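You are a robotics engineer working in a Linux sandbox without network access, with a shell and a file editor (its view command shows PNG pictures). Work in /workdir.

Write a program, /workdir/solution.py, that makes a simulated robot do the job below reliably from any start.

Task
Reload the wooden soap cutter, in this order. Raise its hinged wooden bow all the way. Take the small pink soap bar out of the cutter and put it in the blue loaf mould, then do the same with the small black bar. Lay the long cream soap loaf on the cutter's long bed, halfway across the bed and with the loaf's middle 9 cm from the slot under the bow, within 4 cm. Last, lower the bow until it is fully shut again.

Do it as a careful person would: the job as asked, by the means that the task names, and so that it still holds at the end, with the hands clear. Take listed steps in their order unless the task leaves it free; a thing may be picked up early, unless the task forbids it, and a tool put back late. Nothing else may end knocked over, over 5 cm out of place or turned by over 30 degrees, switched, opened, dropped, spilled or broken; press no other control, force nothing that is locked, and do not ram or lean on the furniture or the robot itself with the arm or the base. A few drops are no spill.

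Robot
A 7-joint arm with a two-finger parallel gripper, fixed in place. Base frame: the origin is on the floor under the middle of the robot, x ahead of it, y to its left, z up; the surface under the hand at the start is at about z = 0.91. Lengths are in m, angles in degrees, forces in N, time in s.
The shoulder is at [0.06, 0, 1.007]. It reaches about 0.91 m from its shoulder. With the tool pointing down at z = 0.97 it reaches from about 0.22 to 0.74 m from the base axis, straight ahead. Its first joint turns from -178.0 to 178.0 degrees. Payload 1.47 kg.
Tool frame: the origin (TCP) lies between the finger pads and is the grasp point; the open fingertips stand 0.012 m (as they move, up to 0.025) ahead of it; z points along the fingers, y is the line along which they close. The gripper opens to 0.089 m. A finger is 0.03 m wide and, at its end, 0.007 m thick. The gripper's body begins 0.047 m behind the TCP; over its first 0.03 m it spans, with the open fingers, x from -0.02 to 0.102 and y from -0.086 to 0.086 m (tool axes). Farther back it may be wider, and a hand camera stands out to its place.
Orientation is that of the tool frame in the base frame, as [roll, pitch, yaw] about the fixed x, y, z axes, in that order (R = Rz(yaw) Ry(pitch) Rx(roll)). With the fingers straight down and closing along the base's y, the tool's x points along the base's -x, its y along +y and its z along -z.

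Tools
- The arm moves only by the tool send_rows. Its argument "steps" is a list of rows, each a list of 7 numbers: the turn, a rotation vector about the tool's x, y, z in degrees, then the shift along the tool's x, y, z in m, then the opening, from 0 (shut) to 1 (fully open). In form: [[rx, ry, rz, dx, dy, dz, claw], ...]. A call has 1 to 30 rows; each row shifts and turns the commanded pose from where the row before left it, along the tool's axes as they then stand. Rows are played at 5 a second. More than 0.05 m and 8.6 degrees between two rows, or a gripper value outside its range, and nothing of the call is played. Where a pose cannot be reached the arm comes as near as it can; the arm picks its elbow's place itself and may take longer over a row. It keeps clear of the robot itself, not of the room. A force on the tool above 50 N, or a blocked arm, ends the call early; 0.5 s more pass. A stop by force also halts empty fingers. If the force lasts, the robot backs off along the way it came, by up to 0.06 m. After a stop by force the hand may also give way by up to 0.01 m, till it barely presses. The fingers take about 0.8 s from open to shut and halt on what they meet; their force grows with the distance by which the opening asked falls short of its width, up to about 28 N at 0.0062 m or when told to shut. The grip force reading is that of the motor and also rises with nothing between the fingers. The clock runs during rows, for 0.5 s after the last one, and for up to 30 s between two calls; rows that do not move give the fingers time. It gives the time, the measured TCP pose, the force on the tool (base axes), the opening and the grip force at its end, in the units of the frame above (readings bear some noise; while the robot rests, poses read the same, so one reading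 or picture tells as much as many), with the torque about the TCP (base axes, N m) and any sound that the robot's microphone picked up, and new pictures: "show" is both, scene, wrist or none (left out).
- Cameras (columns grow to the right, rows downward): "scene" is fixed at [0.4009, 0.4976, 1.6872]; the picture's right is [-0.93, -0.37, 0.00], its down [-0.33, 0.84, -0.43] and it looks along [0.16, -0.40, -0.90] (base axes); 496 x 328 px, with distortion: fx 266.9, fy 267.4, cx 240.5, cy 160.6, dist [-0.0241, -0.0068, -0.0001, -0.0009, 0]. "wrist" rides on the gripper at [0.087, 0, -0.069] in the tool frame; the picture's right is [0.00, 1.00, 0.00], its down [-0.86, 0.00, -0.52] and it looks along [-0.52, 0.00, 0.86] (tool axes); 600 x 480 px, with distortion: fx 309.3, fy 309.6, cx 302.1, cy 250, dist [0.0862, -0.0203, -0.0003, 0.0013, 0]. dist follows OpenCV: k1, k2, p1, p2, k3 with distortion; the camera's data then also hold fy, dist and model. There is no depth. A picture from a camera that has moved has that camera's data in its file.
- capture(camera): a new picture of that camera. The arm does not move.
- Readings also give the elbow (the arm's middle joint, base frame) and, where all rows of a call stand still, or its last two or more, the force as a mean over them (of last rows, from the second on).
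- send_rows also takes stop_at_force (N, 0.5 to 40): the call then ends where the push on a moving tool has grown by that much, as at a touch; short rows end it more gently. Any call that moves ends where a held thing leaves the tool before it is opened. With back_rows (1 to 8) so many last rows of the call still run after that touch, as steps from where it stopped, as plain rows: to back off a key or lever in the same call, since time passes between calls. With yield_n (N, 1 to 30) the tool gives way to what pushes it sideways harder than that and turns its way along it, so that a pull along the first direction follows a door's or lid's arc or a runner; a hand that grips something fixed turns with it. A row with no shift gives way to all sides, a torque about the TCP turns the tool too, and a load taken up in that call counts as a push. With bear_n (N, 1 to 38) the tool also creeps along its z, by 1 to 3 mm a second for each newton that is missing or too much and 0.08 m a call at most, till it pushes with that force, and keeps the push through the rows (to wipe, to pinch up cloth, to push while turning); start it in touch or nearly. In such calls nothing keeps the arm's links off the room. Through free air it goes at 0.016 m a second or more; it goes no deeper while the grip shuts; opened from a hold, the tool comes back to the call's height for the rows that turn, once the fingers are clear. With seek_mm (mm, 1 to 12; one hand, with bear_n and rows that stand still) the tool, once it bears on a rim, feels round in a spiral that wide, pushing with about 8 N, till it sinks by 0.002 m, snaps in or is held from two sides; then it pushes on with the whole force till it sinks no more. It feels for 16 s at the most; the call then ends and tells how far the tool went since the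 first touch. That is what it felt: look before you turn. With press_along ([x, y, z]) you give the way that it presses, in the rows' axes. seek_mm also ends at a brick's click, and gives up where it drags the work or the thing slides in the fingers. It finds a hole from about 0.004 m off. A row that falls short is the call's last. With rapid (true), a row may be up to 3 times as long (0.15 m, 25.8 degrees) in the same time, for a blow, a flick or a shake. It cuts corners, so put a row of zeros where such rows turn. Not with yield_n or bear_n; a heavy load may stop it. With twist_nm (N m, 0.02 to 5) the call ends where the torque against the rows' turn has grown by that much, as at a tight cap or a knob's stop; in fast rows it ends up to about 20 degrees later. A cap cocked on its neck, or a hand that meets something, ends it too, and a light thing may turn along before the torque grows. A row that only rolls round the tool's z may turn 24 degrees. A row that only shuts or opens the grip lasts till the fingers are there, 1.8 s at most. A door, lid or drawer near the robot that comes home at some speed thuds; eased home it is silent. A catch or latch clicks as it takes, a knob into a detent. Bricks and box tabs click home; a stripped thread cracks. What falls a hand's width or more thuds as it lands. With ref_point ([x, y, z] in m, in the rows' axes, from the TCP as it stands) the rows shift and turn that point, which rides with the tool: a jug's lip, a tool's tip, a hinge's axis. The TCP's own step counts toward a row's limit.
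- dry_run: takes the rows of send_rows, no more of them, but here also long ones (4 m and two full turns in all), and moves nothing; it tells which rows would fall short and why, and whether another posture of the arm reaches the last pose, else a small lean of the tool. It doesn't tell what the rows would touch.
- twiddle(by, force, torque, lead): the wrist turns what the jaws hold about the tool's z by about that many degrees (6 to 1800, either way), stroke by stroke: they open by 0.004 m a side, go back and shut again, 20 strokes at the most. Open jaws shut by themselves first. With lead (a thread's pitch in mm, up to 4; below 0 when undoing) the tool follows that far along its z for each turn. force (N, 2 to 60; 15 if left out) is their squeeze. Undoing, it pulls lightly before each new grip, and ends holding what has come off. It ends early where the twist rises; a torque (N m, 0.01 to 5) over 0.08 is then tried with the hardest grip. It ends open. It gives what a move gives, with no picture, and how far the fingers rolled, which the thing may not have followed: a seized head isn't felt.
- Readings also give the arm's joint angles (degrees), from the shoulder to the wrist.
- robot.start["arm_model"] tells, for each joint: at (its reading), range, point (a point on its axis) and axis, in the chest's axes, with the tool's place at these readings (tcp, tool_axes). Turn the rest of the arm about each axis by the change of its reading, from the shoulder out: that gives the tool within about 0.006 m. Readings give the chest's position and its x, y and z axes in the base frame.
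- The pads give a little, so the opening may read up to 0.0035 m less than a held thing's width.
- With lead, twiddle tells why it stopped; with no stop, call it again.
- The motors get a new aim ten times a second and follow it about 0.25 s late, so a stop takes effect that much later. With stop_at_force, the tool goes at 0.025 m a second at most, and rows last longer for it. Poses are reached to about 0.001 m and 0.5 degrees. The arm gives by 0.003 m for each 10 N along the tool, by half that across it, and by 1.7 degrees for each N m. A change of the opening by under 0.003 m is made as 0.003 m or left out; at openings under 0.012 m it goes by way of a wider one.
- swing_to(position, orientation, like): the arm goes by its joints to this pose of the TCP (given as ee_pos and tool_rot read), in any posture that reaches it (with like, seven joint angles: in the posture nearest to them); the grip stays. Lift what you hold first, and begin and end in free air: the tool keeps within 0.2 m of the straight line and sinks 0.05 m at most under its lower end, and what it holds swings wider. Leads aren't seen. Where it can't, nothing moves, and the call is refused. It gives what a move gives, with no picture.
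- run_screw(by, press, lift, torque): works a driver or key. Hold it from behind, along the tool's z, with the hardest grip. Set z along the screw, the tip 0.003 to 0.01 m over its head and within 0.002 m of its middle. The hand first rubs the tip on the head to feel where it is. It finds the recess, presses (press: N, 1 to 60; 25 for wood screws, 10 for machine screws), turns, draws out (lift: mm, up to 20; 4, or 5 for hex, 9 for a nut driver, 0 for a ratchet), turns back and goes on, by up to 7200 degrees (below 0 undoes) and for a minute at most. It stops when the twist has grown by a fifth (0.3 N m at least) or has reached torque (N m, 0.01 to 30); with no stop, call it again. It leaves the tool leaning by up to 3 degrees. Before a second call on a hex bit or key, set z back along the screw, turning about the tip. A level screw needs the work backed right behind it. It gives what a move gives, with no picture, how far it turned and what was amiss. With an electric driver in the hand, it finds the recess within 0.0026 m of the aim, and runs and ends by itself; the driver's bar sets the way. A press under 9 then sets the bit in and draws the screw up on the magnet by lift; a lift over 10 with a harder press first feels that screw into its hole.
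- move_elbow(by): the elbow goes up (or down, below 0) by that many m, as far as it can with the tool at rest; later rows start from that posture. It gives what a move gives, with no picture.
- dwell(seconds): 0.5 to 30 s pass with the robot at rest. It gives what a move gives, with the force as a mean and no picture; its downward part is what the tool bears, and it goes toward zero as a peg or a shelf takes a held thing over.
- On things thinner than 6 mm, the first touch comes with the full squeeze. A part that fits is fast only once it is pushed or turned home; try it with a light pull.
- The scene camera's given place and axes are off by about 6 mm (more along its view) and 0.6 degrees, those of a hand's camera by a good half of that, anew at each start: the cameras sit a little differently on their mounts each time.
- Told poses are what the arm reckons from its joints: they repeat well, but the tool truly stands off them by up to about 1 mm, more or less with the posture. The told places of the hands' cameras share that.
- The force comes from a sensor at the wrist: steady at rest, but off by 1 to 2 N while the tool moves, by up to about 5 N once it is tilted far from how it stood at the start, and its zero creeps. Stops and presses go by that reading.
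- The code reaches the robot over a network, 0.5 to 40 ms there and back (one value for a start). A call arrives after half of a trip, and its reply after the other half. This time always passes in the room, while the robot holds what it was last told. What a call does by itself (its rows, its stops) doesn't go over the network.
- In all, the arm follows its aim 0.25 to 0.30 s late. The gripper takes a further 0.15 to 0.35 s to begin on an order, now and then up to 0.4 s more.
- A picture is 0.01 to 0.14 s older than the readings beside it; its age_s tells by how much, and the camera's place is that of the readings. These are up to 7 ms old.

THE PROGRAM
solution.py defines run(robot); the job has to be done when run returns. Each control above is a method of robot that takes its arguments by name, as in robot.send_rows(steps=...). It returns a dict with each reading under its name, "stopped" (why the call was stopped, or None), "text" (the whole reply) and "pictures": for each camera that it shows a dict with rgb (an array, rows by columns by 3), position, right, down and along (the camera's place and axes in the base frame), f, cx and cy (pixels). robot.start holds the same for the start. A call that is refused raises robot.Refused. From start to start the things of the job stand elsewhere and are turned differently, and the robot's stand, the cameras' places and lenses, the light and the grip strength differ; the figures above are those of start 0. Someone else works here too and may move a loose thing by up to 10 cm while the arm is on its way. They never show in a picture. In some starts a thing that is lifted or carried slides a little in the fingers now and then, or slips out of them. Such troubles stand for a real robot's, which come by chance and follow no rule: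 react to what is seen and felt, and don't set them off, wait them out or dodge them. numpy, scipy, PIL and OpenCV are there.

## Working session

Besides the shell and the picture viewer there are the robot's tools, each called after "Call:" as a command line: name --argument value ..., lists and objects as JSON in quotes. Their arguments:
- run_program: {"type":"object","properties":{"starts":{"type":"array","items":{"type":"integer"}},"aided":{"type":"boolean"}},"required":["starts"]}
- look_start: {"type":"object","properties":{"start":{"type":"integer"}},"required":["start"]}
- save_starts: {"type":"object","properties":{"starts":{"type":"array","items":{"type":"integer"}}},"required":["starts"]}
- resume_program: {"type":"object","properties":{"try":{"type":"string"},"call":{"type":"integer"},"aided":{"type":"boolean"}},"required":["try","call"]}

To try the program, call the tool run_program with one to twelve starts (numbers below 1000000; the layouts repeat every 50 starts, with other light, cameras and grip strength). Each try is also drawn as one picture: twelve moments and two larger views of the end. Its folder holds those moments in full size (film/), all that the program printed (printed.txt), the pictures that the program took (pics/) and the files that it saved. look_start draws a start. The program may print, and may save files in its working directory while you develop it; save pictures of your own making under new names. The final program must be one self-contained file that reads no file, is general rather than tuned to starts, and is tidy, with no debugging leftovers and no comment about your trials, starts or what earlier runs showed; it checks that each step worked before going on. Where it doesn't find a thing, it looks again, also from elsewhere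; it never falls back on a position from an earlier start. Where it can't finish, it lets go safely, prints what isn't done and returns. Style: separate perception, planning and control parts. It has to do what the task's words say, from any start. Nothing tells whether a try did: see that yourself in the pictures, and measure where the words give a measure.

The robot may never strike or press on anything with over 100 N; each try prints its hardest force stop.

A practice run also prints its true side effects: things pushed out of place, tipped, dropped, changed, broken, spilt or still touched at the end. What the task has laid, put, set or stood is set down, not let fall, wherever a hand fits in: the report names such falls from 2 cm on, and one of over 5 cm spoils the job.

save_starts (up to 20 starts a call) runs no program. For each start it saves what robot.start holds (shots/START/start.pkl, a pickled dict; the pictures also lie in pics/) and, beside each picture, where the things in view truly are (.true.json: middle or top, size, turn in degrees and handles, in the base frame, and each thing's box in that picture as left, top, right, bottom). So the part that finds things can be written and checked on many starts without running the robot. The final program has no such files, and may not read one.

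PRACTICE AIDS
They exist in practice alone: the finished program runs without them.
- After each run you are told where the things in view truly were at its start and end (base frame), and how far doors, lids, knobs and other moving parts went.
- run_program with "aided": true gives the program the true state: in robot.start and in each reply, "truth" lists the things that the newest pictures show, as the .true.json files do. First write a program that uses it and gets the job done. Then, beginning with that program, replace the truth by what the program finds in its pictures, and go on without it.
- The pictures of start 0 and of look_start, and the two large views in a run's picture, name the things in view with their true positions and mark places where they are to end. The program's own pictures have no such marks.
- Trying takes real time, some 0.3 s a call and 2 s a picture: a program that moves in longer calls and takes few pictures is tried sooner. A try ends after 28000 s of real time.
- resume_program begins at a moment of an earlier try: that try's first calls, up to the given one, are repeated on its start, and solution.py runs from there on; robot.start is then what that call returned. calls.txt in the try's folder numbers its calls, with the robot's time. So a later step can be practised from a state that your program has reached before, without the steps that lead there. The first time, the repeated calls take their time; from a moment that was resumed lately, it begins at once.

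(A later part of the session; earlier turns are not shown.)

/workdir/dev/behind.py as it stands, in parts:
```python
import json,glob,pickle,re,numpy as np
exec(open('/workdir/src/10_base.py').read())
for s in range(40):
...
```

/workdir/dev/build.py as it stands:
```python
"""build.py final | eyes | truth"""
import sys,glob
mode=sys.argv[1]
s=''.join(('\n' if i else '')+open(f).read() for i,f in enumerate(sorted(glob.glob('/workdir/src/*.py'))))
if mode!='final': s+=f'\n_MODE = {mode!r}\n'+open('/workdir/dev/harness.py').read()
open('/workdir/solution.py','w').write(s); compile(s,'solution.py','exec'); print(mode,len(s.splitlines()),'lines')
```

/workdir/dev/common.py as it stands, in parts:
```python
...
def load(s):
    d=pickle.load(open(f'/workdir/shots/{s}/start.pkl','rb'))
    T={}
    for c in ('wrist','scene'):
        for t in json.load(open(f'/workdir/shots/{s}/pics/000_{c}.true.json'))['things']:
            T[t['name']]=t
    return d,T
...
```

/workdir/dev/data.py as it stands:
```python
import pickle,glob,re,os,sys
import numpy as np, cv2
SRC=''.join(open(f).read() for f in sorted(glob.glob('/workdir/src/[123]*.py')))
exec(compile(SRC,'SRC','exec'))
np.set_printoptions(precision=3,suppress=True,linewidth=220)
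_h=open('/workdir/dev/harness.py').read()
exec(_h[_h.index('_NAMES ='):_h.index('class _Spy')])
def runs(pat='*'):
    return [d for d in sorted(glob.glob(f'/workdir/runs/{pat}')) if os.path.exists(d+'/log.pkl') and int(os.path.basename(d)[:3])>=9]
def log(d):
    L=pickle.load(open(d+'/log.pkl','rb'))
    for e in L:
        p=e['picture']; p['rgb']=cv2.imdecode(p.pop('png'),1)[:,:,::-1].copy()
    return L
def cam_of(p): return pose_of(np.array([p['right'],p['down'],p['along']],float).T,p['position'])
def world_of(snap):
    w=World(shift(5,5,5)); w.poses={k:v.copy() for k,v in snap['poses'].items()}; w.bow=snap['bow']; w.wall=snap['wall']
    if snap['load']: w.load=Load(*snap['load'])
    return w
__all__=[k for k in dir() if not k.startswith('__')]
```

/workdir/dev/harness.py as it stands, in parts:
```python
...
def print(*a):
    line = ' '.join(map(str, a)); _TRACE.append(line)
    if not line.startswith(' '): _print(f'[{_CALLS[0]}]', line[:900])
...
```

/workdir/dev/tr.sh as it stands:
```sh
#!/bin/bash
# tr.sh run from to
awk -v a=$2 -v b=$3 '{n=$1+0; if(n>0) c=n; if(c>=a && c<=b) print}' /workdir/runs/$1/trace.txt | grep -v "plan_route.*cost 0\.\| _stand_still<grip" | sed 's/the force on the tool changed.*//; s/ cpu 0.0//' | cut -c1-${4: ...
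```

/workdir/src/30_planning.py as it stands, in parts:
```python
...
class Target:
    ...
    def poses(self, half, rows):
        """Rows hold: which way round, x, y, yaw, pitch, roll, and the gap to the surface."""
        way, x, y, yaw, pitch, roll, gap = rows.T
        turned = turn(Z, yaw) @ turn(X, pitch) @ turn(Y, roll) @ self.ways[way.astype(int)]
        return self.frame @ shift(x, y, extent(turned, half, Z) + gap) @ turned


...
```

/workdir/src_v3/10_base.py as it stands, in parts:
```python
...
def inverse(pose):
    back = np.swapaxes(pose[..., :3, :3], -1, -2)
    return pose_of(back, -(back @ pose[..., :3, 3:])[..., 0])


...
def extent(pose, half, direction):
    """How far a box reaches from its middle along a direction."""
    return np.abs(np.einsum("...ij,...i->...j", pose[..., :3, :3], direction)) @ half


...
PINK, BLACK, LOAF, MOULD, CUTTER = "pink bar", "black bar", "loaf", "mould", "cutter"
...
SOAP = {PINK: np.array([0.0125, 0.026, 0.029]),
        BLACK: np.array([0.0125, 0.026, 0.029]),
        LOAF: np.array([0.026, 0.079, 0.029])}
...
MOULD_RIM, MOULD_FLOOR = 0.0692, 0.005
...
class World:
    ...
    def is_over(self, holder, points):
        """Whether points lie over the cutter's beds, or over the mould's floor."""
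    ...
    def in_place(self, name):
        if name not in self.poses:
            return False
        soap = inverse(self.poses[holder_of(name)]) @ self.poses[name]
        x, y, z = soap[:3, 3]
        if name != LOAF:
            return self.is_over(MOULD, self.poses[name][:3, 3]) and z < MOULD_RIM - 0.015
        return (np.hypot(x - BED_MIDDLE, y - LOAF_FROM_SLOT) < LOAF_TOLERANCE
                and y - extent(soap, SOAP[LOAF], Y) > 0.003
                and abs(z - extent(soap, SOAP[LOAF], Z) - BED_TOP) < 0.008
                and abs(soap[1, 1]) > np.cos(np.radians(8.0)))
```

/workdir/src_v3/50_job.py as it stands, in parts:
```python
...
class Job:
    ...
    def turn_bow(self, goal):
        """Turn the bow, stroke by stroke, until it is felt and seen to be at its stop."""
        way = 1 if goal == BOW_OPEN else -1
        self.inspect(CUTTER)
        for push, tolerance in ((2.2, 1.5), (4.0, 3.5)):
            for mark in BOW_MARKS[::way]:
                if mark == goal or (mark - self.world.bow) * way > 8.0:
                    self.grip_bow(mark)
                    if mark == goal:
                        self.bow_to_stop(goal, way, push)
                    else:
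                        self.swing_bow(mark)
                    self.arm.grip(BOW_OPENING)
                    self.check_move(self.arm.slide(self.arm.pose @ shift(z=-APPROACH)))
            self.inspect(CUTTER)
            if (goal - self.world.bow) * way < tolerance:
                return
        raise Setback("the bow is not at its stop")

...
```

```bash
cd /workdir/dev; cat > nearface.py <<'EOF'
from data import *
out=[]
for d in [r for pat in sys.argv[1:] for r in runs(pat)]:
    L=pickle.load(open(d+'/log.pkl','rb'))
    for e in L:
        if e['who']=='inspect' and e['wanted']==MOULD and PINK in e['found']:
            w=world_of(e['after'])
            if w.in_place(PINK):
                s=inverse(w.poses[MOULD])@w.poses[PINK]
                out.append((abs(s[1,3])-extent(s,SOAP[PINK],Y),d[-12:],s[:3,3])); break
for o in sorted(out,key=lambda o:o[0])[:14]: print(f'{1000*o[0]:.0f}',o[1],o[2])
print(len(out))
EOF
python3 nearface.py '01[2-9]*' '02*'
```

```text
Traceback (most recent call last):
  File "/workdir/dev/nearface.py", line 8, in <module>
    if w.in_place(PINK):
       ~~~~~~~~~~^^^^^^
  File "SRC", line 348, in in_place
KeyError: 'mould'
```

```bash
cd /workdir/dev; sed -i 's/if w.in_place(PINK):/if MOULD in w.poses and w.in_place(PINK):/' nearface.py; python3 nearface.py '01[2-9]*' '02*'
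```

```text
-27 021_start129 [ 0.007 -0.003  0.031]
-13 /013_start33 [-0.004 -0.017  0.032]
-12 020_start105 [0.002 0.014 0.034]
-11 /019_start83 [-0.003 -0.019  0.031]
-9 020_start110 [ 0.002 -0.018  0.035]
-5 /019_start76 [-0.009 -0.021  0.034]
-2 020_start133 [ 0.002 -0.027  0.034]
2 /015_start25 [-0.     0.031  0.033]
6 020_start126 [ 0.001 -0.035  0.031]
7 /019_start75 [0.004 0.035 0.032]
7 /015_start30 [ 0.001 -0.034  0.034]
7 021_start126 [-0.01  -0.034  0.035]
8 020_start103 [-0.001 -0.034  0.033]
8 /013_start17 [-0.001 -0.034  0.034]
68
```

```bash
cd /workdir; python3 - <<'EOF'
p='src/10_base.py'; s=open(p).read()
old="""        if name != LOAF:
            return self.is_over(MOULD, self.poses[name][:3, 3]) and z < MOULD_RIM - 0.015
"""
new="""        if name == PINK and abs(y) - extent(soap, SOAP[PINK], Y) < -0.02 and not self.in_place(BLACK):
            return False  # in the middle of the mould, it leaves no room for the black bar
        if name != LOAF:
            return self.is_over(MOULD, self.poses[name][:3, 3]) and z < MOULD_RIM - 0.012
"""
assert old in s; s=s.replace(old,new)
open(p,'w').write(s)
EOF
python3 dev/build.py eyes; dev/tr.sh 021_start129 62 72 160; sed -n 64,72p runs/021_start129/calls.txt | cut -c1-120
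```

```text
eyes 1742 lines
  62 t131.3 grip<reach_for<pick_up n1 p[0.4355, 0.3909, 1.0182] F[-0.6, -0.3, -1.2] w0.0519 q[43, -9, 4, 134, -1, 16, 2] e[0.06, 0.01, 1.3] mean force: [-0.65, 
  63 t133.4 slide<pick_up<move_soap n8 p[0.4355, 0.3909, 1.0787] F[-0.7, -0.4, -2.0] w0.0519 q[43, -12, 4, 128, 0, 27, 1] e[0.05, -0.01, 1.3] 
    64 see wrist in pick_up want None: black bar[1 -0 -2 -0d] cutter[1 -1 -0 0d] held err [ 1. -1. -0.] bow 66.3/66.4 cpu 0.4
    plan_set_down: row [ 0.      0.0009  0.036   1.5878  1.7025 -0.0027  0.    ] cost 2.1 tilt 37 z 0.9782 open 0.0560 parked False cpu 0.6
  65 t138.6 _dropping<set_down<move_soap n12 p[0.2142, 0.6121, 1.0786] F[-0.5, -0.6, -1.2] w0.0519 q[54, 20, 40, 86, -49, 70, 84] e[0.12, 0.13, 1.27] 
  66 t139.7 grip<_dropping<set_down n1 p[0.2142, 0.6119, 1.0779] F[0.0, -0.5, -0.8] w0.064 q[54, 20, 40, 86, -49, 70, 84] e[0.12, 0.13, 1.27] mean force: [-0.26
  67 t141.3 grip<_dropping<set_down n1 p[0.2142, 0.6119, 1.0779] F[-0.2, -0.3, -0.8] w0.0 q[54, 20, 40, 86, -49, 70, 84] e[0.12, 0.13, 1.27] mean force: [-0.25,
  DROP pink bar at 12/16
Trying again: the pink bar slipped out of the fingers.
  68 t142.4 grip<get_clear<persist n1 p[0.2142, 0.6119, 1.0779] F[-0.3, -0.2, -0.8] w0.0148 q[54, 20, 40, 86, -49, 70, 84] e[0.12, 0.13, 1.27] mean force: [-0.2
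  69 t143.9 slide<get_clear<persist n5 p[0.2138, 0.6119, 1.1082] F[-0.1, -0.3, -0.9] w0.0148 q[54, 20, 41, 82, -48, 74, 82] e[0.11, 0.13, 1.27] 
  70 t145.6 travel<_dropping<inspect n5 p[0.161, 0.6463, 1.0918] F[-0.1, -0.3, -0.5] w0.0148 q[60, 28, 43, 72, -47, 77, 74] e[0.12, 0.17, 1.25] 
  71 t146.6 inspect<is_in_place<move_soap n0 p[0.1611, 0.6462, 1.0917] F[-0.5, -0.3, -1.2] w0.0148 q[70, 25, 27, 73, -39, 73, 71] e[0.09, 0.16, 1.25] out of rea
    72 see wrist in inspect want mould: mould[2 -0 -0 -0d] pink bar[1 -0 0 0d] bow 66.3/66.4 cpu 0.8
64 134.2 s send_rows
65 138.6 s send_rows
66 139.7 s send_rows
67 141.3 s send_rows
68 142.4 s send_rows
69 143.9 s send_rows
70 145.6 s send_rows
71 146.6 s move_elbow
72 147.3 s send_rows
```

Call:
resume_program --try "021_start129" --call 69 --aided true

```text
start 129: the program ran to its end; ended at 470 s after 145 calls; force stops 0; side effects: none; picture: runs/022_start129/film.png
truly, at the start (base frame, m): cutter bow middle [0.485, 0.362, 1.029], turned to -0.0 degrees (shut 0.0, open 68.0); pink clay soap bar middle [0.435, 0.391, 0.985], turned -135.0 degrees; silicone loaf mould middle [0.201, 0.671, 0.945], turned -73.0 degrees; charcoal soap bar middle [0.378, 0.448, 0.985], turned -135.0 degrees; oat soap loaf middle [0.039, 0.578, 0.939], turned 9.0 degrees; soap cutter bed top [0.435, 0.391, 0.956], turned -45.0 degrees; wing nut middle [0.549, 0.304, 0.964], turned to 0.0 degrees (shut 0.0, open 360.0)
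truly, at the end (base frame, m): cutter bow middle [0.491, 0.366, 1.029], turned to -0.0 degrees (shut 0.0, open 68.0); pink clay soap bar middle [0.196, 0.705, 0.941], turned -157.0 degrees; silicone loaf mould middle [0.202, 0.668, 0.945], turned -73.0 degrees; charcoal soap bar middle [0.213, 0.633, 0.944], turned -163.0 degrees; oat soap loaf middle [0.418, 0.43, 0.985], turned 135.0 degrees; wooden soap cutter middle [0.435, 0.413, 0.968], turned -44.0 degrees; wing nut middle [0.555, 0.309, 0.964], turned to 0.0 degrees (shut 0.0, open 360.0); distilled water bottle cap middle [0.573, 0.629, 1.075], turned -45.0 degrees; lid middle [0.474, 0.728, 1.177], turned -45.0 degrees; distilled water bottle middle [0.573, 0.629, 0.995], turned -45.0 degrees; caustic soda tub cap middle [0.676, 0.533, 0.99], turned -46.0 degrees; sunflower oil bottle middle [0.474, 0.728, 1.046], turned -45.0 degrees; caustic soda tub middle [0.676, 0.533, 0.952], turned -46.0 degrees
truly, parts that move: cutter bow turns from 0 (shut) to 68 (open) degrees: -0 at the start, -0 to 68 on the way, -0 at the end; wing nut turns from 0 (shut) to 360 (open) degrees: 0 at the start, 0 to 0 on the way, 0 at the end; dial turns from 0 (shut) to 355 (open) degrees: 0 at the start, 0 to 0 on the way, 0 at the end
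[38] Trying again: the fingers met something on their way to the pink bar.
[144] The cutter is reloaded.
```

```bash
cd /workdir; dev/tr.sh 021_start129 36 58 200; python3 - <<'EOF'
import pickle,glob
for d in sorted(glob.glob('/workdir/runs/01[2-9]*')+glob.glob('/workdir/runs/02*')):
    try: L=pickle.load(open(d+'/log.pkl','rb'))
    except Exception: continue
    v=[e['all_truth']['cutter bow']['now'] for e in L if 'cutter bow' in e['all_truth']]
    if v and max(v)<67.9: print(d[-12:],max(v))
EOF
```

```text
  36 t80.0 swing_bow<bow_to_stop<turn_bow n5 p[0.5851, 0.456, 1.1425] F[-5.8, -3.4, 1.6] w0.0179 q[40, 27, 0, 62, 5, 65, -6] e[0.2, 0.11, 1.24] mean force: [-5.73, -3.18, 1.48]
  37 t81.7 grip<turn_bow<persist n1 p[0.5851, 0.4559, 1.1425] F[-0.5, -0.1, -0.5] w0.0374 q[40, 27, 0, 62, 5, 65, -6] e[0.2, 0.11, 1.24] mean force: [-0.65, 0.1, -0.35]
  38 t83.4 slide<turn_bow<persist n6 p[0.5688, 0.4365, 1.1959] F[-0.7, 0.0, -0.9] w0.0374 q[39, 24, 0, 58, 5, 72, -6] e[0.19, 0.1, 1.25] 
  39 t85.7 travel<_dropping<inspect n8 p[0.4244, 0.3853, 1.2566] F[-0.2, 0.1, -1.0] w0.0374 q[43, -5, 3, 85, 1, 73, 1] e[0.08, 0.02, 1.3] 
    40 see wrist in inspect want cutter: black bar[3 -1 -1 1d] cutter[3 0 -0 0d] loaf[1 0 -0 -0d] mould[2 1 -0 -0d] pink bar[3 -0 -0 1d] bow 65.2/65.5 cpu 1.1
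    plan_stroke: cost 2.0 cpu 0.2
  41 t88.4 grip<grip_bow<turn_bow n1 p[0.4243, 0.3853, 1.257] F[-0.5, -0.1, -0.8] w0.0374 q[43, -5, 3, 85, 1, 73, 1] e[0.08, 0.02, 1.3] mean force: [-0.44, -0.11, -0.71]
  42 t90.5 travel<_dropping<approach n7 p[0.5609, 0.4287, 1.1962] F[-0.8, 0.4, -1.2] w0.0374 q[38, 15, 1, 73, 6, 61, -8] e[0.16, 0.08, 1.28] 
    43 see wrist in approach want cutter: cutter[3 -0 -0 0d] bow 65.2/65.5 cpu 0.6
  44 t92.8 slide<reach_for<grip_bow n2 p[0.5617, 0.4292, 1.1923] F[-0.6, -0.4, -0.9] w0.0374 q[38, 15, 1, 74, 6, 60, -8] e[0.16, 0.08, 1.28] 
  45 t96.4 feel_towards<reach_for<grip_bow n14 p[0.5812, 0.452, 1.1451] F[-0.9, -0.3, -0.9] w0.0374 q[39, 20, 1, 75, 5, 54, -7] e[0.17, 0.09, 1.26] 
  46 t97.7 grip<reach_for<grip_bow n1 p[0.5813, 0.4518, 1.145] F[-0.4, -0.5, -0.7] w0.0179 q[39, 20, 1, 75, 5, 54, -7] e[0.17, 0.09, 1.26] mean force: [-0.61, -0.38, -0.81]
  47 t99.0 swing_bow<bow_to_stop<turn_bow n4 p[0.585, 0.4564, 1.1443] F[-3.1, -0.4, 1.2] w0.0179 q[39, 23, 1, 69, 5, 58, -7] e[0.19, 0.1, 1.26] mean force: [-2.73, -0.65, 0.8]
  48 t100.2 swing_bow<bow_to_stop<turn_bow n3 p[0.5858, 0.4572, 1.1443] F[-5.4, -3.4, 2.4] w0.0179 q[39, 24, 1, 68, 5, 60, -6] e[0.19, 0.11, 1.25] mean force: [-5.71, -3.39, 2.41]
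  49 t101.7 grip<turn_bow<persist n1 p[0.5858, 0.4571, 1.1442] F[-0.6, -0.4, -0.6] w0.0374 q[39, 24, 1, 68, 5, 60, -6] e[0.19, 0.11, 1.25] mean force: [-0.76, 0.03, -0.32]
  50 t103.3 slide<turn_bow<persist n5 p[0.568, 0.4361, 1.1954] F[-0.6, 0.0, -0.6] w0.0374 q[38, 20, 1, 64, 5, 66, -6] e[0.18, 0.09, 1.26] 
  51 t105.5 travel<_dropping<inspect n8 p[0.4229, 0.3857, 1.253] F[-0.2, -0.2, -1.0] w0.0374 q[42, -7, 4, 88, 1, 70, 1] e[0.07, 0.01, 1.3] 
    52 see wrist in inspect want cutter: black bar[2 -1 -1 0d] cutter[3 -1 -0 0d] mould[2 1 -0 -0d] pink bar[3 0 -0 0d] bow 66.3/66.4 cpu 1.1
  53 t110.9 travel<_dropping<inspect n15 p[0.1641, 0.6286, 1.0927] F[-0.1, 0.0, -0.7] w0.0374 q[65, 16, 24, 86, -27, 61, 51] e[0.09, 0.12, 1.27] 
    54 see wrist in inspect want mould: mould[1 0 -0 -0d] bow 66.3/66.4 cpu 0.5
  55 t115.5 travel<_dropping<inspect n14 p[0.408, 0.3564, 1.1337] F[-0.4, -0.2, -0.7] w0.0374 q[45, -17, 0, 117, 1, 52, -2] e[0.04, -0.02, 1.3] 
    56 see wrist in inspect want pink bar: black bar[1 -0 -2 0d] cutter[2 -0 -0 0d] pink bar[1 0 -0 -0d] bow 66.3/66.4 cpu 1.2
    plan_pick: axis 1 cost 2.5 tilt 38 cpu 3.3
  57 t121.9 grip<pick_up<move_soap n1 p[0.4078, 0.3568, 1.1336] F[-0.4, 0.0, -0.8] w0.0663 q[45, -17, 1, 117, 1, 52, -2] e[0.04, -0.02, 1.3] mean force: [-0.4, -0.18, -0.74]
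  58 t123.4 travel<_dropping<approach n5 p[0.4102, 0.3642, 1.0641] F[-0.8, -0.5, -1.1] w0.0667 q[44, -19, 2, 136, 1, 25, 0] e[0.03, -0.03, 1.3] 
s/012_start1 67.4
/012_start29 67.1
/013_start18 67.4
/013_start37 67.7
/015_start26 67.6
/015_start27 67.6
/019_start76 66.8
/019_start79 67.3
020_start121 67.0
021_start129 66.4
```

```bash
cd /workdir; python3 - <<'EOF'
import pickle,glob,numpy as np
o,c=[],[]
for d in sorted(glob.glob('/workdir/runs/01[2-9]*')+glob.glob('/workdir/runs/02*')):
    try: L=pickle.load(open(d+'/log.pkl','rb'))
    except Exception: continue
    for a,e in zip(L,L[1:]):
        if e['who']=='inspect' and e['wanted']=='cutter' and 'cutter' in e['found'] and a['who']=='approach' and a['wanted']=='cutter':
            t=e['all_truth']['cutter bow']['now']
            (o if t>30 else c).append((round(t,1),round(e['after']['bow'],1),d[-8:]))
print(len(o),np.percentile([b-t for t,b,_ in o],[0,5,50,95,100])); print(len(c),np.percentile([b-t for t,b,_ in c],[0,5,50,95,100]))
print(sorted(x for x in o if x[0]<67.9)); print(sorted(x for x in c if x[0]>0.1))
EOF
```

```text
84 [-0.6 -0.3 -0.1  0.2  0.7]
69 [-0.1   0.1   0.3   0.66  0.8 ]
[(46.4, 47.1, '_start21'), (65.2, 64.8, '_start29'), (65.5, 65.2, 'start129'), (65.6, 65.4, '_start76'), (65.8, 65.6, '_start27'), (66.0, 66.0, 'start126'), (66.1, 66.0, '_start79'), (66.4, 66.2, 'start126'), (66.4, 66.3, 'start129'), (66.4, 66.5, '_start37'), (66.6, 66.4, '_start29'), (66.7, 66.6, '_start76'), (66.9, 66.8, 'start121'), (67.0, 66.9, '_start29'), (67.2, 67.1, '_start79'), (67.4, 67.2, '2_start1'), (67.4, 67.4, '_start18'), (67.6, 67.5, '_start26'), (67.6, 67.6, '_start26'), (67.6, 67.6, '_start37'), (67.6, 67.7, '_start27'), (67.8, 68.0, '_start24')]
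[(0.2, 0.6, '_start24'), (0.3, 0.5, '_start29')]
```

```bash
cd /workdir; sed -i 's/for push, tolerance in ((2.2, 1.5), (4.0, 3.5)):/for push, tolerance in ((2.2, 1.2), (4.0, 1.2), (6.0, 3.5)):/' src/50_job.py; grep -n "push, tolerance" src/50_job.py; python3 dev/build.py eyes
```

```text
113:        for push, tolerance in ((2.2, 1.2), (4.0, 1.2), (6.0, 3.5)):
eyes 1742 lines
```

Call:
run_program --starts '[179,176,177,171,183,187,152,154,156,162,164,168]' --aided true

```text
start 179: the program ran to its end; ended at 354 s after 166 calls; force stops 0; side effects: none; picture: runs/023_start179/film.png
truly, at the start (base frame, m): cutter bow middle [0.485, 0.362, 1.029], turned to -0.0 degrees (shut 0.0, open 68.0); pink clay soap bar middle [0.435, 0.391, 0.985], turned -135.0 degrees; silicone loaf mould middle [0.202, 0.671, 0.945], turned -73.0 degrees; charcoal soap bar middle [0.378, 0.448, 0.985], turned -135.0 degrees; oat soap loaf middle [0.039, 0.578, 0.939], turned 9.0 degrees; soap cutter bed top [0.435, 0.391, 0.956], turned -45.0 degrees
truly, at the end (base frame, m): cutter bow middle [0.487, 0.364, 1.029], turned to -0.0 degrees (shut 0.0, open 68.0); pink clay soap bar middle [0.192, 0.708, 0.944], turned -163.0 degrees; silicone loaf mould middle [0.201, 0.672, 0.945], turned -73.0 degrees; charcoal soap bar middle [0.208, 0.639, 0.944], turned -163.0 degrees; oat soap loaf middle [0.416, 0.427, 0.985], turned 135.0 degrees; wooden soap cutter middle [0.432, 0.412, 0.968], turned -45.0 degrees; wing nut middle [0.551, 0.307, 0.964], turned to 0.0 degrees (shut 0.0, open 360.0); caustic soda tub cap middle [0.673, 0.53, 0.99], turned -45.0 degrees; distilled water bottle middle [0.573, 0.629, 0.995], turned -45.0 degrees;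 sunflower oil bottle middle [0.474, 0.728, 1.046], turned -45.0 degrees; caustic soda tub middle [0.673, 0.53, 0.952], turned -45.0 degrees
truly, parts that move: cutter bow turns from 0 (shut) to 68 (open) degrees: -0 at the start, -0 to 67.6 on the way, -0 at the end; wing nut turns from 0 (shut) to 360 (open) degrees: 0 at the start, 0 to 0 on the way, 0 at the end; dial turns from 0 (shut) to 355 (open) degrees: 0 at the start, 0 to 0 on the way, 0 at the end
[103] Trying again: the loaf is not where it was.
[166] The cutter is reloaded.

start 176: the program ran to its end; ended at 409 s after 191 calls; force stops 0; side effects: none; picture: runs/023_start176/film.png
truly, at the start (base frame, m): cutter bow middle [0.45, 0.326, 1.029], turned to -0.0 degrees (shut 0.0, open 68.0); pink clay soap bar middle [0.399, 0.356, 0.985], turned -135.0 degrees; silicone loaf mould middle [0.155, 0.672, 0.945], turned -121.0 degrees; charcoal soap bar middle [0.343, 0.412, 0.985], turned -135.0 degrees; oat soap loaf middle [0.01, 0.479, 0.939], turned -47.0 degrees; soap cutter bed top [0.399, 0.356, 0.956], turned -45.0 degrees; wooden soap cutter middle [0.395, 0.375, 0.968], turned -45.0 degrees; wing nut middle [0.513, 0.269, 0.964], turned to 0.0 degrees (shut 0.0, open 360.0)
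truly, at the end (base frame, m): cutter bow middle [0.455, 0.331, 1.029], turned to -0.0 degrees (shut 0.0, open 68.0); pink clay soap bar middle [0.171, 0.704, 0.944], turned -32.0 degrees; silicone loaf mould middle [0.155, 0.672, 0.945], turned -121.0 degrees; charcoal soap bar middle [0.14, 0.641, 0.944], turned -31.0 degrees; oat soap loaf middle [0.383, 0.394, 0.985], turned 136.0 degrees; wooden soap cutter middle [0.4, 0.379, 0.968], turned -44.0 degrees; wing nut middle [0.519, 0.274, 0.964], turned to 0.0 degrees (shut 0.0, open 360.0); distilled water bottle cap middle [0.537, 0.594, 1.075], turned -45.0 degrees; lid middle [0.438, 0.693, 1.177], turned -45.0 degrees; distilled water bottle middle [0.537, 0.594, 0.995], turned -45.0 degrees; caustic soda tub cap middle [0.641, 0.498, 0.99], turned -45.0 degrees; sunflower oil bottle middle [0.438, 0.693, 1.046], turned -45.0 degrees; caustic soda tub middle [0.641, 0.498, 0.952], turned -45.0 degrees
truly, parts that move: cutter bow turns from 0 (shut) to 68 (open) degrees: -0 at the start, -0 to 68 on the way, -0 at the end; wing nut turns from 0 (shut) to 360 (open) degrees: 0 at the start, 0 to 0 on the way, 0 at the end; dial turns from 0 (shut) to 355 (open) degrees: 0 at the start, 0 to 0 on the way, 0 at the end; tap lever turns from 0 (shut) to 40 (open) degrees: -0 at the start, -0 to -0 on the way, -0 at the end
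[69] Trying again: the pink bar slipped out of the fingers.
[126] Trying again: the loaf slipped out of the fingers.
[191] The cutter is reloaded.

start 177: the program ran to its end; ended at 332 s after 159 calls; force stops 0; side effects: none; picture: runs/023_start177/film.png
truly, at the start (base frame, m): cutter bow middle [0.451, 0.396, 1.029], turned to -0.0 degrees (shut 0.0, open 68.0); pink clay soap bar middle [0.4, 0.426, 0.985], turned -135.0 degrees; silicone loaf mould middle [-0.004, 0.576, 0.945], turned 27.0 degrees; charcoal soap bar middle [0.344, 0.482, 0.985], turned -135.0 degrees; oat soap loaf middle [0.104, 0.443, 0.939], turned -80.0 degrees; soap cutter bed top [0.4, 0.426, 0.956], turned -45.0 degrees
truly, at the end (base frame, m): cutter bow middle [0.454, 0.399, 1.029], turned to -0.0 degrees (shut 0.0, open 68.0); pink clay soap bar middle [0.024, 0.596, 0.944], turned -63.0 degrees; silicone loaf mould middle [-0.004, 0.576, 0.945], turned 27.0 degrees; charcoal soap bar middle [-0.037, 0.563, 0.944], turned -65.0 degrees; oat soap loaf middle [0.382, 0.462, 0.985], turned -45.0 degrees; wooden soap cutter middle [0.398, 0.447, 0.968], turned -44.0 degrees; wing nut middle [0.518, 0.343, 0.964], turned to 0.0 degrees (shut 0.0, open 360.0); caustic soda tub cap middle [0.64, 0.567, 0.99], turned -46.0 degrees; caustic soda tub middle [0.64, 0.567, 0.952], turned -46.0 degrees
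truly, parts that move: cutter bow turns from 0 (shut) to 68 (open) degrees: -0 at the start, -0 to 68 on the way, -0 at the end; wing nut turns from 0 (shut) to 360 (open) degrees: 0 at the start, 0 to 0 on the way, 0 at the end; dial turns from 0 (shut) to 355 (open) degrees: 0 at the start, 0 to 0 on the way, 0 at the end
[159] The cutter is reloaded.

start 171: the program ran to its end; ended at 316 s after 145 calls; force stops 0; side effects: none; picture: runs/023_start171/film.png
truly, at the start (base frame, m): cutter bow middle [0.593, -0.01, 1.029], turned to -0.0 degrees (shut 0.0, open 68.0); pink clay soap bar middle [0.578, 0.047, 0.985], turned 180.0 degrees; silicone loaf mould middle [0.49, 0.45, 0.945], turned 45.0 degrees; charcoal soap bar middle [0.578, 0.127, 0.985], turned 180.0 degrees; oat soap loaf middle [0.37, 0.103, 0.939], turned 119.0 degrees; soap cutter bed top [0.578, 0.047, 0.956], turned -90.0 degrees; wing nut middle [0.597, -0.095, 0.964], turned to 0.0 degrees (shut 0.0, open 360.0); wooden soap cutter middle [0.589, 0.063, 0.968], turned -90.0 degrees; distilled water bottle cap middle [0.75, 0.09, 1.075], turned -90.0 degrees
truly, at the end (base frame, m): cutter bow middle [0.593, -0.009, 1.029], turned to -0.0 degrees (shut 0.0, open 68.0); pink clay soap bar middle [0.519, 0.476, 0.944], turned 141.0 degrees; silicone loaf mould middle [0.49, 0.45, 0.945], turned 45.0 degrees; charcoal soap bar middle [0.467, 0.425, 0.944], turned 136.0 degrees; oat soap loaf middle [0.589, 0.086, 0.985], turned -90.0 degrees; soap cutter bed top [0.578, 0.047, 0.956], turned -90.0 degrees; distilled water bottle cap middle [0.75, 0.09, 1.075], turned -90.0 degrees; lid middle [0.75, 0.23, 1.177], turned -90.0 degrees; wooden soap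 cutter middle [0.589, 0.064, 0.968], turned -90.0 degrees; wing nut middle [0.597, -0.095, 0.964], turned to 0.0 degrees (shut 0.0, open 360.0); distilled water bottle middle [0.75, 0.09, 0.995], turned -90.0 degrees; caustic soda tub cap middle [0.74, -0.05, 0.99], turned -90.0 degrees; sunflower oil bottle middle [0.75, 0.23, 1.046], turned -90.0 degrees; caustic soda tub middle [0.74, -0.05, 0.952], turned -90.0 degrees; lid middle [0.75, 0.37, 1.191], turned -90.0 degrees; olive oil bottle middle [0.75, 0.37, 1.054], turned -90.0 degrees
truly, parts that move: cutter bow turns from 0 (shut) to 68 (open) degrees: -0 at the start, -0 to 68 on the way, -0 at the end; wing nut turns from 0 (shut) to 360 (open) degrees: 0 at the start, 0 to 0 on the way, 0 at the end; dial turns from 0 (shut) to 355 (open) degrees: 0 at the start, 0 to 0 on the way, 0 at the end; tap lever turns from 0 (shut) to 40 (open) degrees: -0 at the start, -0 to -0 on the way, -0 at the end; tap spout turns from 0 (shut) to 60 (open) degrees: 0 at the start, 0 to 0 on the way, 0 at the end; wash counter cupboard door turns from 0 (shut) to 94 (open) degrees: 0 at the start, 0 to 0 on the way, 0 at the end
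[145] The cutter is reloaded.

start 183: the program ran to its end; ended at 419 s after 174 calls; force stops 0; side effects: none; picture: runs/023_start183/film.png
truly, at the start (base frame, m): cutter bow middle [0.355, 0.492, 1.029], turned to -0.0 degrees (shut 0.0, open 68.0); pink clay soap bar middle [0.305, 0.521, 0.985], turned -135.0 degrees; silicone loaf mould middle [0.194, 0.849, 0.945], turned 44.0 degrees; charcoal soap bar middle [0.248, 0.578, 0.985], turned -135.0 degrees; oat soap loaf middle [0.049, 0.675, 0.939], turned -154.0 degrees; soap cutter bed top [0.305, 0.521, 0.956], turned -45.0 degrees; wing nut middle [0.419, 0.434, 0.964], turned to 0.0 degrees (shut 0.0, open 360.0); wooden soap cutter middle [0.3, 0.54, 0.968], turned -45.0 degrees
truly, at the end (base frame, m): cutter bow middle [0.445, 0.581, 1.058], turned to 68.0 degrees (shut 0.0, open 68.0); pink clay soap bar middle [0.21, 0.858, 0.941], turned 140.0 degrees; silicone loaf mould middle [0.194, 0.848, 0.945], turned 44.0 degrees; charcoal soap bar middle [0.158, 0.823, 0.941], turned -46.0 degrees; oat soap loaf middle [0.443, 0.139, 0.936], turned -7.0 degrees; soap cutter bed top [0.305, 0.521, 0.956], turned -45.0 degrees; wing nut middle [0.418, 0.434, 0.964], turned to 0.0 degrees (shut 0.0, open 360.0)
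truly, parts that move: cutter bow turns from 0 (shut) to 68 (open) degrees: -0 at the start, -0 to 68 on the way, 68 at the end; wing nut turns from 0 (shut) to 360 (open) degrees: 0 at the start, 0 to 0 on the way, 0 at the end; dial turns from 0 (shut) to 355 (open) degrees: 0 at the start, 0 to 0 on the way, 0 at the end; tap lever turns from 0 (shut) to 40 (open) degrees: -0 at the start, -0 to -0 on the way, -0 at the end; microwave door turns from 0 (shut) to 100 (open) degrees: 0 at the start, 0 to 0 on the way, 0 at the end
[56] Trying again: the pink bar slipped out of the fingers.
[97] Trying again: the black bar met something on its way down.
[102] Trying again: the black bar met something on its way down.
[133] Trying again: the loaf slipped out of the fingers.
[139] Trying again: the loaf cannot be gripped where it is.
[146] Trying again: the loaf cannot be gripped where it is.
[153] Trying again: the loaf cannot be gripped where it is.
[159] Trying again: the loaf cannot be gripped where it is.
[165] Trying again: the loaf cannot be gripped where it is.
[171] Trying again: the loaf cannot be gripped where it is.
[173] Stopped, as the loaf cannot be gripped where it is. Not done: move the loaf to the cutter; shut the bow.

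start 187: the program ran to its end; ended at 324 s after 149 calls; force stops 0; side effects: none; picture: runs/023_start187/film.png
truly, at the start (base frame, m): cutter bow middle [0.445, -0.012, 1.029], turned to -0.0 degrees (shut 0.0, open 68.0); pink clay soap bar middle [0.429, 0.046, 0.985], turned -179.0 degrees; silicone loaf mould middle [0.638, 0.418, 0.945], turned 111.0 degrees; charcoal soap bar middle [0.428, 0.125, 0.985], turned -180.0 degrees; oat soap loaf middle [0.319, 0.345, 0.939], turned 139.0 degrees; soap cutter bed top [0.429, 0.044, 0.956], turned -89.0 degrees; wooden soap cutter middle [0.44, 0.061, 0.968], turned -89.0 degrees
truly, at the end (base frame, m): cutter bow middle [0.445, -0.012, 1.029], turned to -0.0 degrees (shut 0.0, open 68.0); pink clay soap bar middle [0.626, 0.451, 0.944], turned -159.0 degrees; silicone loaf mould middle [0.638, 0.418, 0.945], turned 111.0 degrees; charcoal soap bar middle [0.65, 0.385, 0.944], turned -159.0 degrees; oat soap loaf middle [0.44, 0.082, 0.985], turned -90.0 degrees; wooden soap cutter middle [0.44, 0.061, 0.968], turned -90.0 degrees; wing nut middle [0.45, -0.097, 0.964], turned to 0.0 degrees (shut 0.0, open 360.0); distilled water bottle cap middle [0.75, 0.09, 1.075], turned -90.0 degrees; lid middle [0.75, 0.23, 1.177], turned -90.0 degrees; caustic soda tub cap middle [0.74, -0.05, 0.99], turned -90.0 degrees; distilled water bottle middle [0.75, 0.09, 0.995], turned -90.0 degrees
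truly, parts that move: cutter bow turns from 0 (shut) to 68 (open) degrees: -0 at the start, -0 to 68 on the way, -0 at the end; wing nut turns from 0 (shut) to 360 (open) degrees: 0 at the start, 0 to 0 on the way, 0 at the end; dial turns from 0 (shut) to 355 (open) degrees: 0 at the start, 0 to 0 on the way, 0 at the end; tap lever turns from 0 (shut) to 40 (open) degrees: -0 at the start, -0 to -0 on the way, -0 at the end
[149] The cutter is reloaded.

start 152: the program ran to its end; ended at 318 s after 149 calls; force stops 0; side effects: none; picture: runs/023_start152/film.png
truly, at the start (base frame, m): cutter bow middle [0.401, 0.317, 1.029], turned to -0.0 degrees (shut 0.0, open 68.0); pink clay soap bar middle [0.351, 0.347, 0.985], turned -135.0 degrees; silicone loaf mould middle [0.091, 0.674, 0.947], turned -42.0 degrees; charcoal soap bar middle [0.294, 0.403, 0.985], turned -135.0 degrees; oat soap loaf middle [0.027, 0.481, 0.939], turned -128.0 degrees; soap cutter bed top [0.351, 0.347, 0.956], turned -45.0 degrees; wing nut middle [0.465, 0.26, 0.964], turned to 0.0 degrees (shut 0.0, open 360.0); wooden soap cutter middle [0.346, 0.366, 0.968], turned -45.0 degrees
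truly, at the end (base frame, m): cutter bow middle [0.402, 0.318, 1.029], turned to -0.0 degrees (shut 0.0, open 68.0); pink clay soap bar middle [0.066, 0.698, 0.946], turned -132.0 degrees; silicone loaf mould middle [0.091, 0.674, 0.947], turned -42.0 degrees; charcoal soap bar middle [0.117, 0.651, 0.945], turned -132.0 degrees; oat soap loaf middle [0.332, 0.38, 0.985], turned -45.0 degrees; wooden soap cutter middle [0.347, 0.366, 0.968], turned -45.0 degrees; wing nut middle [0.465, 0.26, 0.964], turned to 0.0 degrees (shut 0.0, open 360.0); distilled water bottle middle [0.537, 0.594, 0.995], turned -45.0 degrees; caustic soda tub cap middle [0.629, 0.488, 0.99], turned -45.0 degrees; sunflower oil bottle middle [0.438, 0.693, 1.046], turned -45.0 degrees
truly, parts that move: cutter bow turns from 0 (shut) to 68 (open) degrees: -0 at the start, -0 to 68 on the way, -0 at the end; wing nut turns from 0 (shut) to 360 (open) degrees: 0 at the start, 0 to 0 on the way, 0 at the end; dial turns from 0 (shut) to 355 (open) degrees: 0 at the start, 0 to 0 on the way, 0 at the end
[149] The cutter is reloaded.

start 154: the program ran to its end; ended at 304 s after 143 calls; force stops 0; side effects: none; picture: runs/023_start154/film.png
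truly, at the start (base frame, m): cutter bow middle [0.549, 0.119, 1.029], turned to -0.0 degrees (shut 0.0, open 68.0); pink clay soap bar middle [0.534, 0.176, 0.985], turned 180.0 degrees; silicone loaf mould middle [0.561, 0.486, 0.945], turned -171.0 degrees; charcoal soap bar middle [0.534, 0.256, 0.985], turned 180.0 degrees; oat soap loaf middle [0.338, 0.43, 0.939], turned -138.0 degrees; soap cutter bed top [0.534, 0.176, 0.956], turned -90.0 degrees
truly, at the end (base frame, m): cutter bow middle [0.55, 0.119, 1.029], turned to -0.0 degrees (shut 0.0, open 68.0); pink clay soap bar middle [0.599, 0.493, 0.944], turned -85.0 degrees; silicone loaf mould middle [0.561, 0.486, 0.945], turned -171.0 degrees; charcoal soap bar middle [0.527, 0.477, 0.944], turned -82.0 degrees; oat soap loaf middle [0.544, 0.214, 0.985], turned -89.0 degrees; soap cutter bed top [0.535, 0.176, 0.956], turned -90.0 degrees; wooden soap cutter middle [0.545, 0.192, 0.968], turned -90.0 degrees; wing nut middle [0.554, 0.034, 0.964], turned to 0.0 degrees (shut 0.0, open 360.0); lid middle [0.8, 0.23, 1.177], turned -90.0 degrees; distilled water bottle cap middle [0.8, 0.09, 1.075], turned -90.0 degrees; lid middle [0.8, 0.37, 1.191], turned -90.0 degrees; sunflower oil bottle middle [0.8, 0.23, 1.046], turned -90.0 degrees; distilled water bottle middle [0.8, 0.09, 0.995], turned -90.0 degrees; olive oil bottle middle [0.8, 0.37, 1.054], turned -90.0 degrees; caustic soda tub cap middle [0.79, -0.05, 0.99], turned -90.0 degrees
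truly, parts that move: cutter bow turns from 0 (shut) to 68 (open) degrees: -0 at the start, -0 to 68 on the way, -0 at the end; wing nut turns from 0 (shut) to 360 (open) degrees: 0 at the start, 0 to 0 on the way, 0 at the end; tap spout turns from 0 (shut) to 60 (open) degrees: 0 at the start, 0 to 0 on the way, 0 at the end; tap lever turns from 0 (shut) to 40 (open) degrees: -0 at the start, -0 to -0 on the way, -0 at the end; dial turns from 0 (shut) to 355 (open) degrees: 0 at the start, 0 to 0 on the way, 0 at the end
[143] The cutter is reloaded.

start 156: the program ran to its end; ended at 317 s after 149 calls; force stops 0; side effects: none; picture: runs/023_start156/film.png
truly, at the start (base frame, m): cutter bow middle [0.549, 0.097, 1.029], turned to -0.0 degrees (shut 0.0, open 68.0); pink clay soap bar middle [0.534, 0.153, 0.985], turned -180.0 degrees; silicone loaf mould middle [0.631, 0.466, 0.945], turned -162.0 degrees; charcoal soap bar middle [0.534, 0.233, 0.985], turned -180.0 degrees; oat soap loaf middle [0.351, 0.451, 0.939], turned -125.0 degrees; soap cutter bed top [0.534, 0.153, 0.956], turned -90.0 degrees; wing nut middle [0.553, 0.011, 0.964], turned to 0.0 degrees (shut 0.0, open 360.0)
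truly, at the end (base frame, m): cutter bow middle [0.549, 0.096, 1.029], turned to -0.0 degrees (shut 0.0, open 68.0); pink clay soap bar middle [0.666, 0.477, 0.944], turned -72.0 degrees; silicone loaf mould middle [0.631, 0.466, 0.945], turned -162.0 degrees; charcoal soap bar middle [0.603, 0.458, 0.944], turned -76.0 degrees; oat soap loaf middle [0.544, 0.192, 0.985], turned -91.0 degrees; soap cutter bed top [0.534, 0.153, 0.956], turned -90.0 degrees; wooden soap cutter middle [0.545, 0.169, 0.968], turned -90.0 degrees; wing nut middle [0.553, 0.011, 0.964], turned to 0.0 degrees (shut 0.0, open 360.0); lid middle [0.8, 0.23, 1.177], turned -90.0 degrees; distilled water bottle cap middle [0.804, 0.09, 1.075], turned -90.0 degrees; sunflower oil bottle middle [0.8, 0.23, 1.046], turned -90.0 degrees; lid middle [0.8, 0.37, 1.191], turned -90.0 degrees; distilled water bottle middle [0.804, 0.09, 0.995], turned -90.0 degrees; olive oil bottle middle [0.8, 0.37, 1.054], turned -90.0 degrees; caustic soda tub cap middle [0.79, -0.05, 0.99], turned -90.0 degrees
truly, parts that move: cutter bow turns from 0 (shut) to 68 (open) degrees: -0 at the start, -0 to 68 on the way, -0 at the end; wing nut turns from 0 (shut) to 360 (open) degrees: 0 at the start, 0 to 0 on the way, 0 at the end; dial turns from 0 (shut) to 355 (open) degrees: 0 at the start, 0 to 0 on the way, 0 at the end; tap spout turns from 0 (shut) to 60 (open) degrees: 0 at the start, 0 to 0 on the way, 0 at the end; tap lever turns from 0 (shut) to 40 (open) degrees: -0 at the start, -0 to -0 on the way, -0 at the end
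[149] The cutter is reloaded.

start 162: the program ran to its end; ended at 305 s after 144 calls; force stops 0; side effects: none; picture: runs/023_start162/film.png
truly, at the start (base frame, m): cutter bow middle [0.366, 0.411, 1.029], turned to -0.0 degrees (shut 0.0, open 68.0); pink clay soap bar middle [0.315, 0.44, 0.985], turned -135.0 degrees; silicone loaf mould middle [0.143, 0.721, 0.945], turned 30.0 degrees; charcoal soap bar middle [0.259, 0.496, 0.985], turned -135.0 degrees; oat soap loaf middle [0.04, 0.459, 0.939], turned -39.0 degrees; soap cutter bed top [0.315, 0.44, 0.956], turned -45.0 degrees
truly, at the end (base frame, m): cutter bow middle [0.366, 0.411, 1.029], turned to -0.0 degrees (shut 0.0, open 68.0); pink clay soap bar middle [0.174, 0.743, 0.944], turned -62.0 degrees; silicone loaf mould middle [0.143, 0.721, 0.945], turned 30.0 degrees; charcoal soap bar middle [0.113, 0.704, 0.944], turned -60.0 degrees; oat soap loaf middle [0.296, 0.473, 0.985], turned -45.0 degrees; wooden soap cutter middle [0.311, 0.459, 0.968], turned -45.0 degrees; wing nut middle [0.429, 0.353, 0.964], turned to 0.0 degrees (shut 0.0, open 360.0); distilled water bottle cap middle [0.502, 0.629, 1.075], turned -45.0 degrees; sunflower oil bottle middle [0.403, 0.728, 1.046], turned -45.0 degrees; distilled water bottle middle [0.502, 0.629, 0.995], turned -45.0 degrees; caustic soda tub cap middle [0.594, 0.523, 0.99], turned -45.0 degrees; caustic soda tub middle [0.594, 0.523, 0.952], turned -45.0 degrees
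truly, parts that move: cutter bow turns from 0 (shut) to 68 (open) degrees: -0 at the start, -0 to 68 on the way, -0 at the end; wing nut turns from 0 (shut) to 360 (open) degrees: 0 at the start, 0 to 0 on the way, 0 at the end; dial turns from 0 (shut) to 355 (open) degrees: 0 at the start, 0 to 0 on the way, 0 at the end
[144] The cutter is reloaded.

start 164: the program ran to its end; ended at 326 s after 149 calls; force stops 0; side effects: none; picture: runs/023_start164/film.png
truly, at the start (base frame, m): cutter bow middle [0.477, 0.041, 1.029], turned to -0.0 degrees (shut 0.0, open 68.0); pink clay soap bar middle [0.462, 0.097, 0.985], turned -180.0 degrees; silicone loaf mould middle [0.396, 0.529, 0.947], turned -154.0 degrees; charcoal soap bar middle [0.462, 0.177, 0.985], turned -180.0 degrees; oat soap loaf middle [0.308, 0.35, 0.939], turned -90.0 degrees; soap cutter bed top [0.462, 0.097, 0.956], turned -90.0 degrees; wooden soap cutter middle [0.473, 0.113, 0.968], turned -90.0 degrees
truly, at the end (base frame, m): cutter bow middle [0.477, 0.041, 1.029], turned to -0.0 degrees (shut 0.0, open 68.0); pink clay soap bar middle [0.429, 0.543, 0.946], turned -64.0 degrees; silicone loaf mould middle [0.396, 0.529, 0.947], turned -154.0 degrees; charcoal soap bar middle [0.362, 0.52, 0.945], turned 115.0 degrees; oat soap loaf middle [0.472, 0.136, 0.985], turned -91.0 degrees; wooden soap cutter middle [0.473, 0.114, 0.968], turned -90.0 degrees; wing nut middle [0.481, -0.045, 0.964], turned to 0.0 degrees (shut 0.0, open 360.0); distilled water bottle cap middle [0.8, 0.14, 1.075], turned -90.0 degrees; caustic soda tub cap middle [0.79, 0.0, 0.99], turned -90.0 degrees
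truly, parts that move: cutter bow turns from 0 (shut) to 68 (open) degrees: -0 at the start, -0 to 68 on the way, -0 at the end; wing nut turns from 0 (shut) to 360 (open) degrees: 0 at the start, 0 to 0 on the way, 0 at the end; dial turns from 0 (shut) to 355 (open) degrees: 0 at the start, 0 to 0 on the way, 0 at the end
[149] The cutter is reloaded.

start 168: the program ran to its end; ended at 326 s after 149 calls; force stops 0; side effects: none; picture: runs/023_start168/film.png
truly, at the start (base frame, m): cutter bow middle [0.509, 0.04, 1.029], turned to -0.0 degrees (shut 0.0, open 68.0); pink clay soap bar middle [0.494, 0.097, 0.985], turned 180.0 degrees; silicone loaf mould middle [0.698, 0.472, 0.945], turned 87.0 degrees; charcoal soap bar middle [0.494, 0.177, 0.985], turned 180.0 degrees; oat soap loaf middle [0.336, 0.432, 0.939], turned -40.0 degrees; soap cutter bed top [0.494, 0.097, 0.956], turned -90.0 degrees; wooden soap cutter middle [0.505, 0.113, 0.968], turned -90.0 degrees; wing nut middle [0.513, -0.045, 0.964], turned to 0.0 degrees (shut 0.0, open 360.0)
truly, at the end (base frame, m): cutter bow middle [0.509, 0.04, 1.029], turned to -0.0 degrees (shut 0.0, open 68.0); pink clay soap bar middle [0.7, 0.507, 0.944], turned 180.0 degrees; silicone loaf mould middle [0.698, 0.472, 0.945], turned 87.0 degrees; charcoal soap bar middle [0.697, 0.437, 0.944], turned 178.0 degrees; oat soap loaf middle [0.504, 0.134, 0.985], turned 90.0 degrees; wooden soap cutter middle [0.505, 0.113, 0.968], turned -90.0 degrees; wing nut middle [0.513, -0.045, 0.964], turned to 0.0 degrees (shut 0.0, open 360.0); distilled water bottle cap middle [0.8, 0.14, 1.075], turned -90.0 degrees; lid middle [0.8, 0.28, 1.177], turned -90.0 degrees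; caustic soda tub cap middle [0.79, 0.0, 0.99], turned -90.0 degrees; distilled water bottle middle [0.8, 0.14, 0.995], turned -90.0 degrees; sunflower oil bottle middle [0.8, 0.28, 1.046], turned -90.0 degrees
truly, parts that move: cutter bow turns from 0 (shut) to 68 (open) degrees: -0 at the start, -0 to 68 on the way, -0 at the end; wing nut turns from 0 (shut) to 360 (open) degrees: 0 at the start, 0 to 0 on the way, 0 at the end; tap lever turns from 0 (shut) to 40 (open) degrees: -0 at the start, -0 to -0 on the way, -0 at the end; tap spout turns from 0 (shut) to 60 (open) degrees: 0 at the start, 0 to 0 on the way, 0 at the end; dial turns from 0 (shut) to 355 (open) degrees: 0 at the start, 0 to 0 on the way, 0 at the end
[149] The cutter is reloaded.
```

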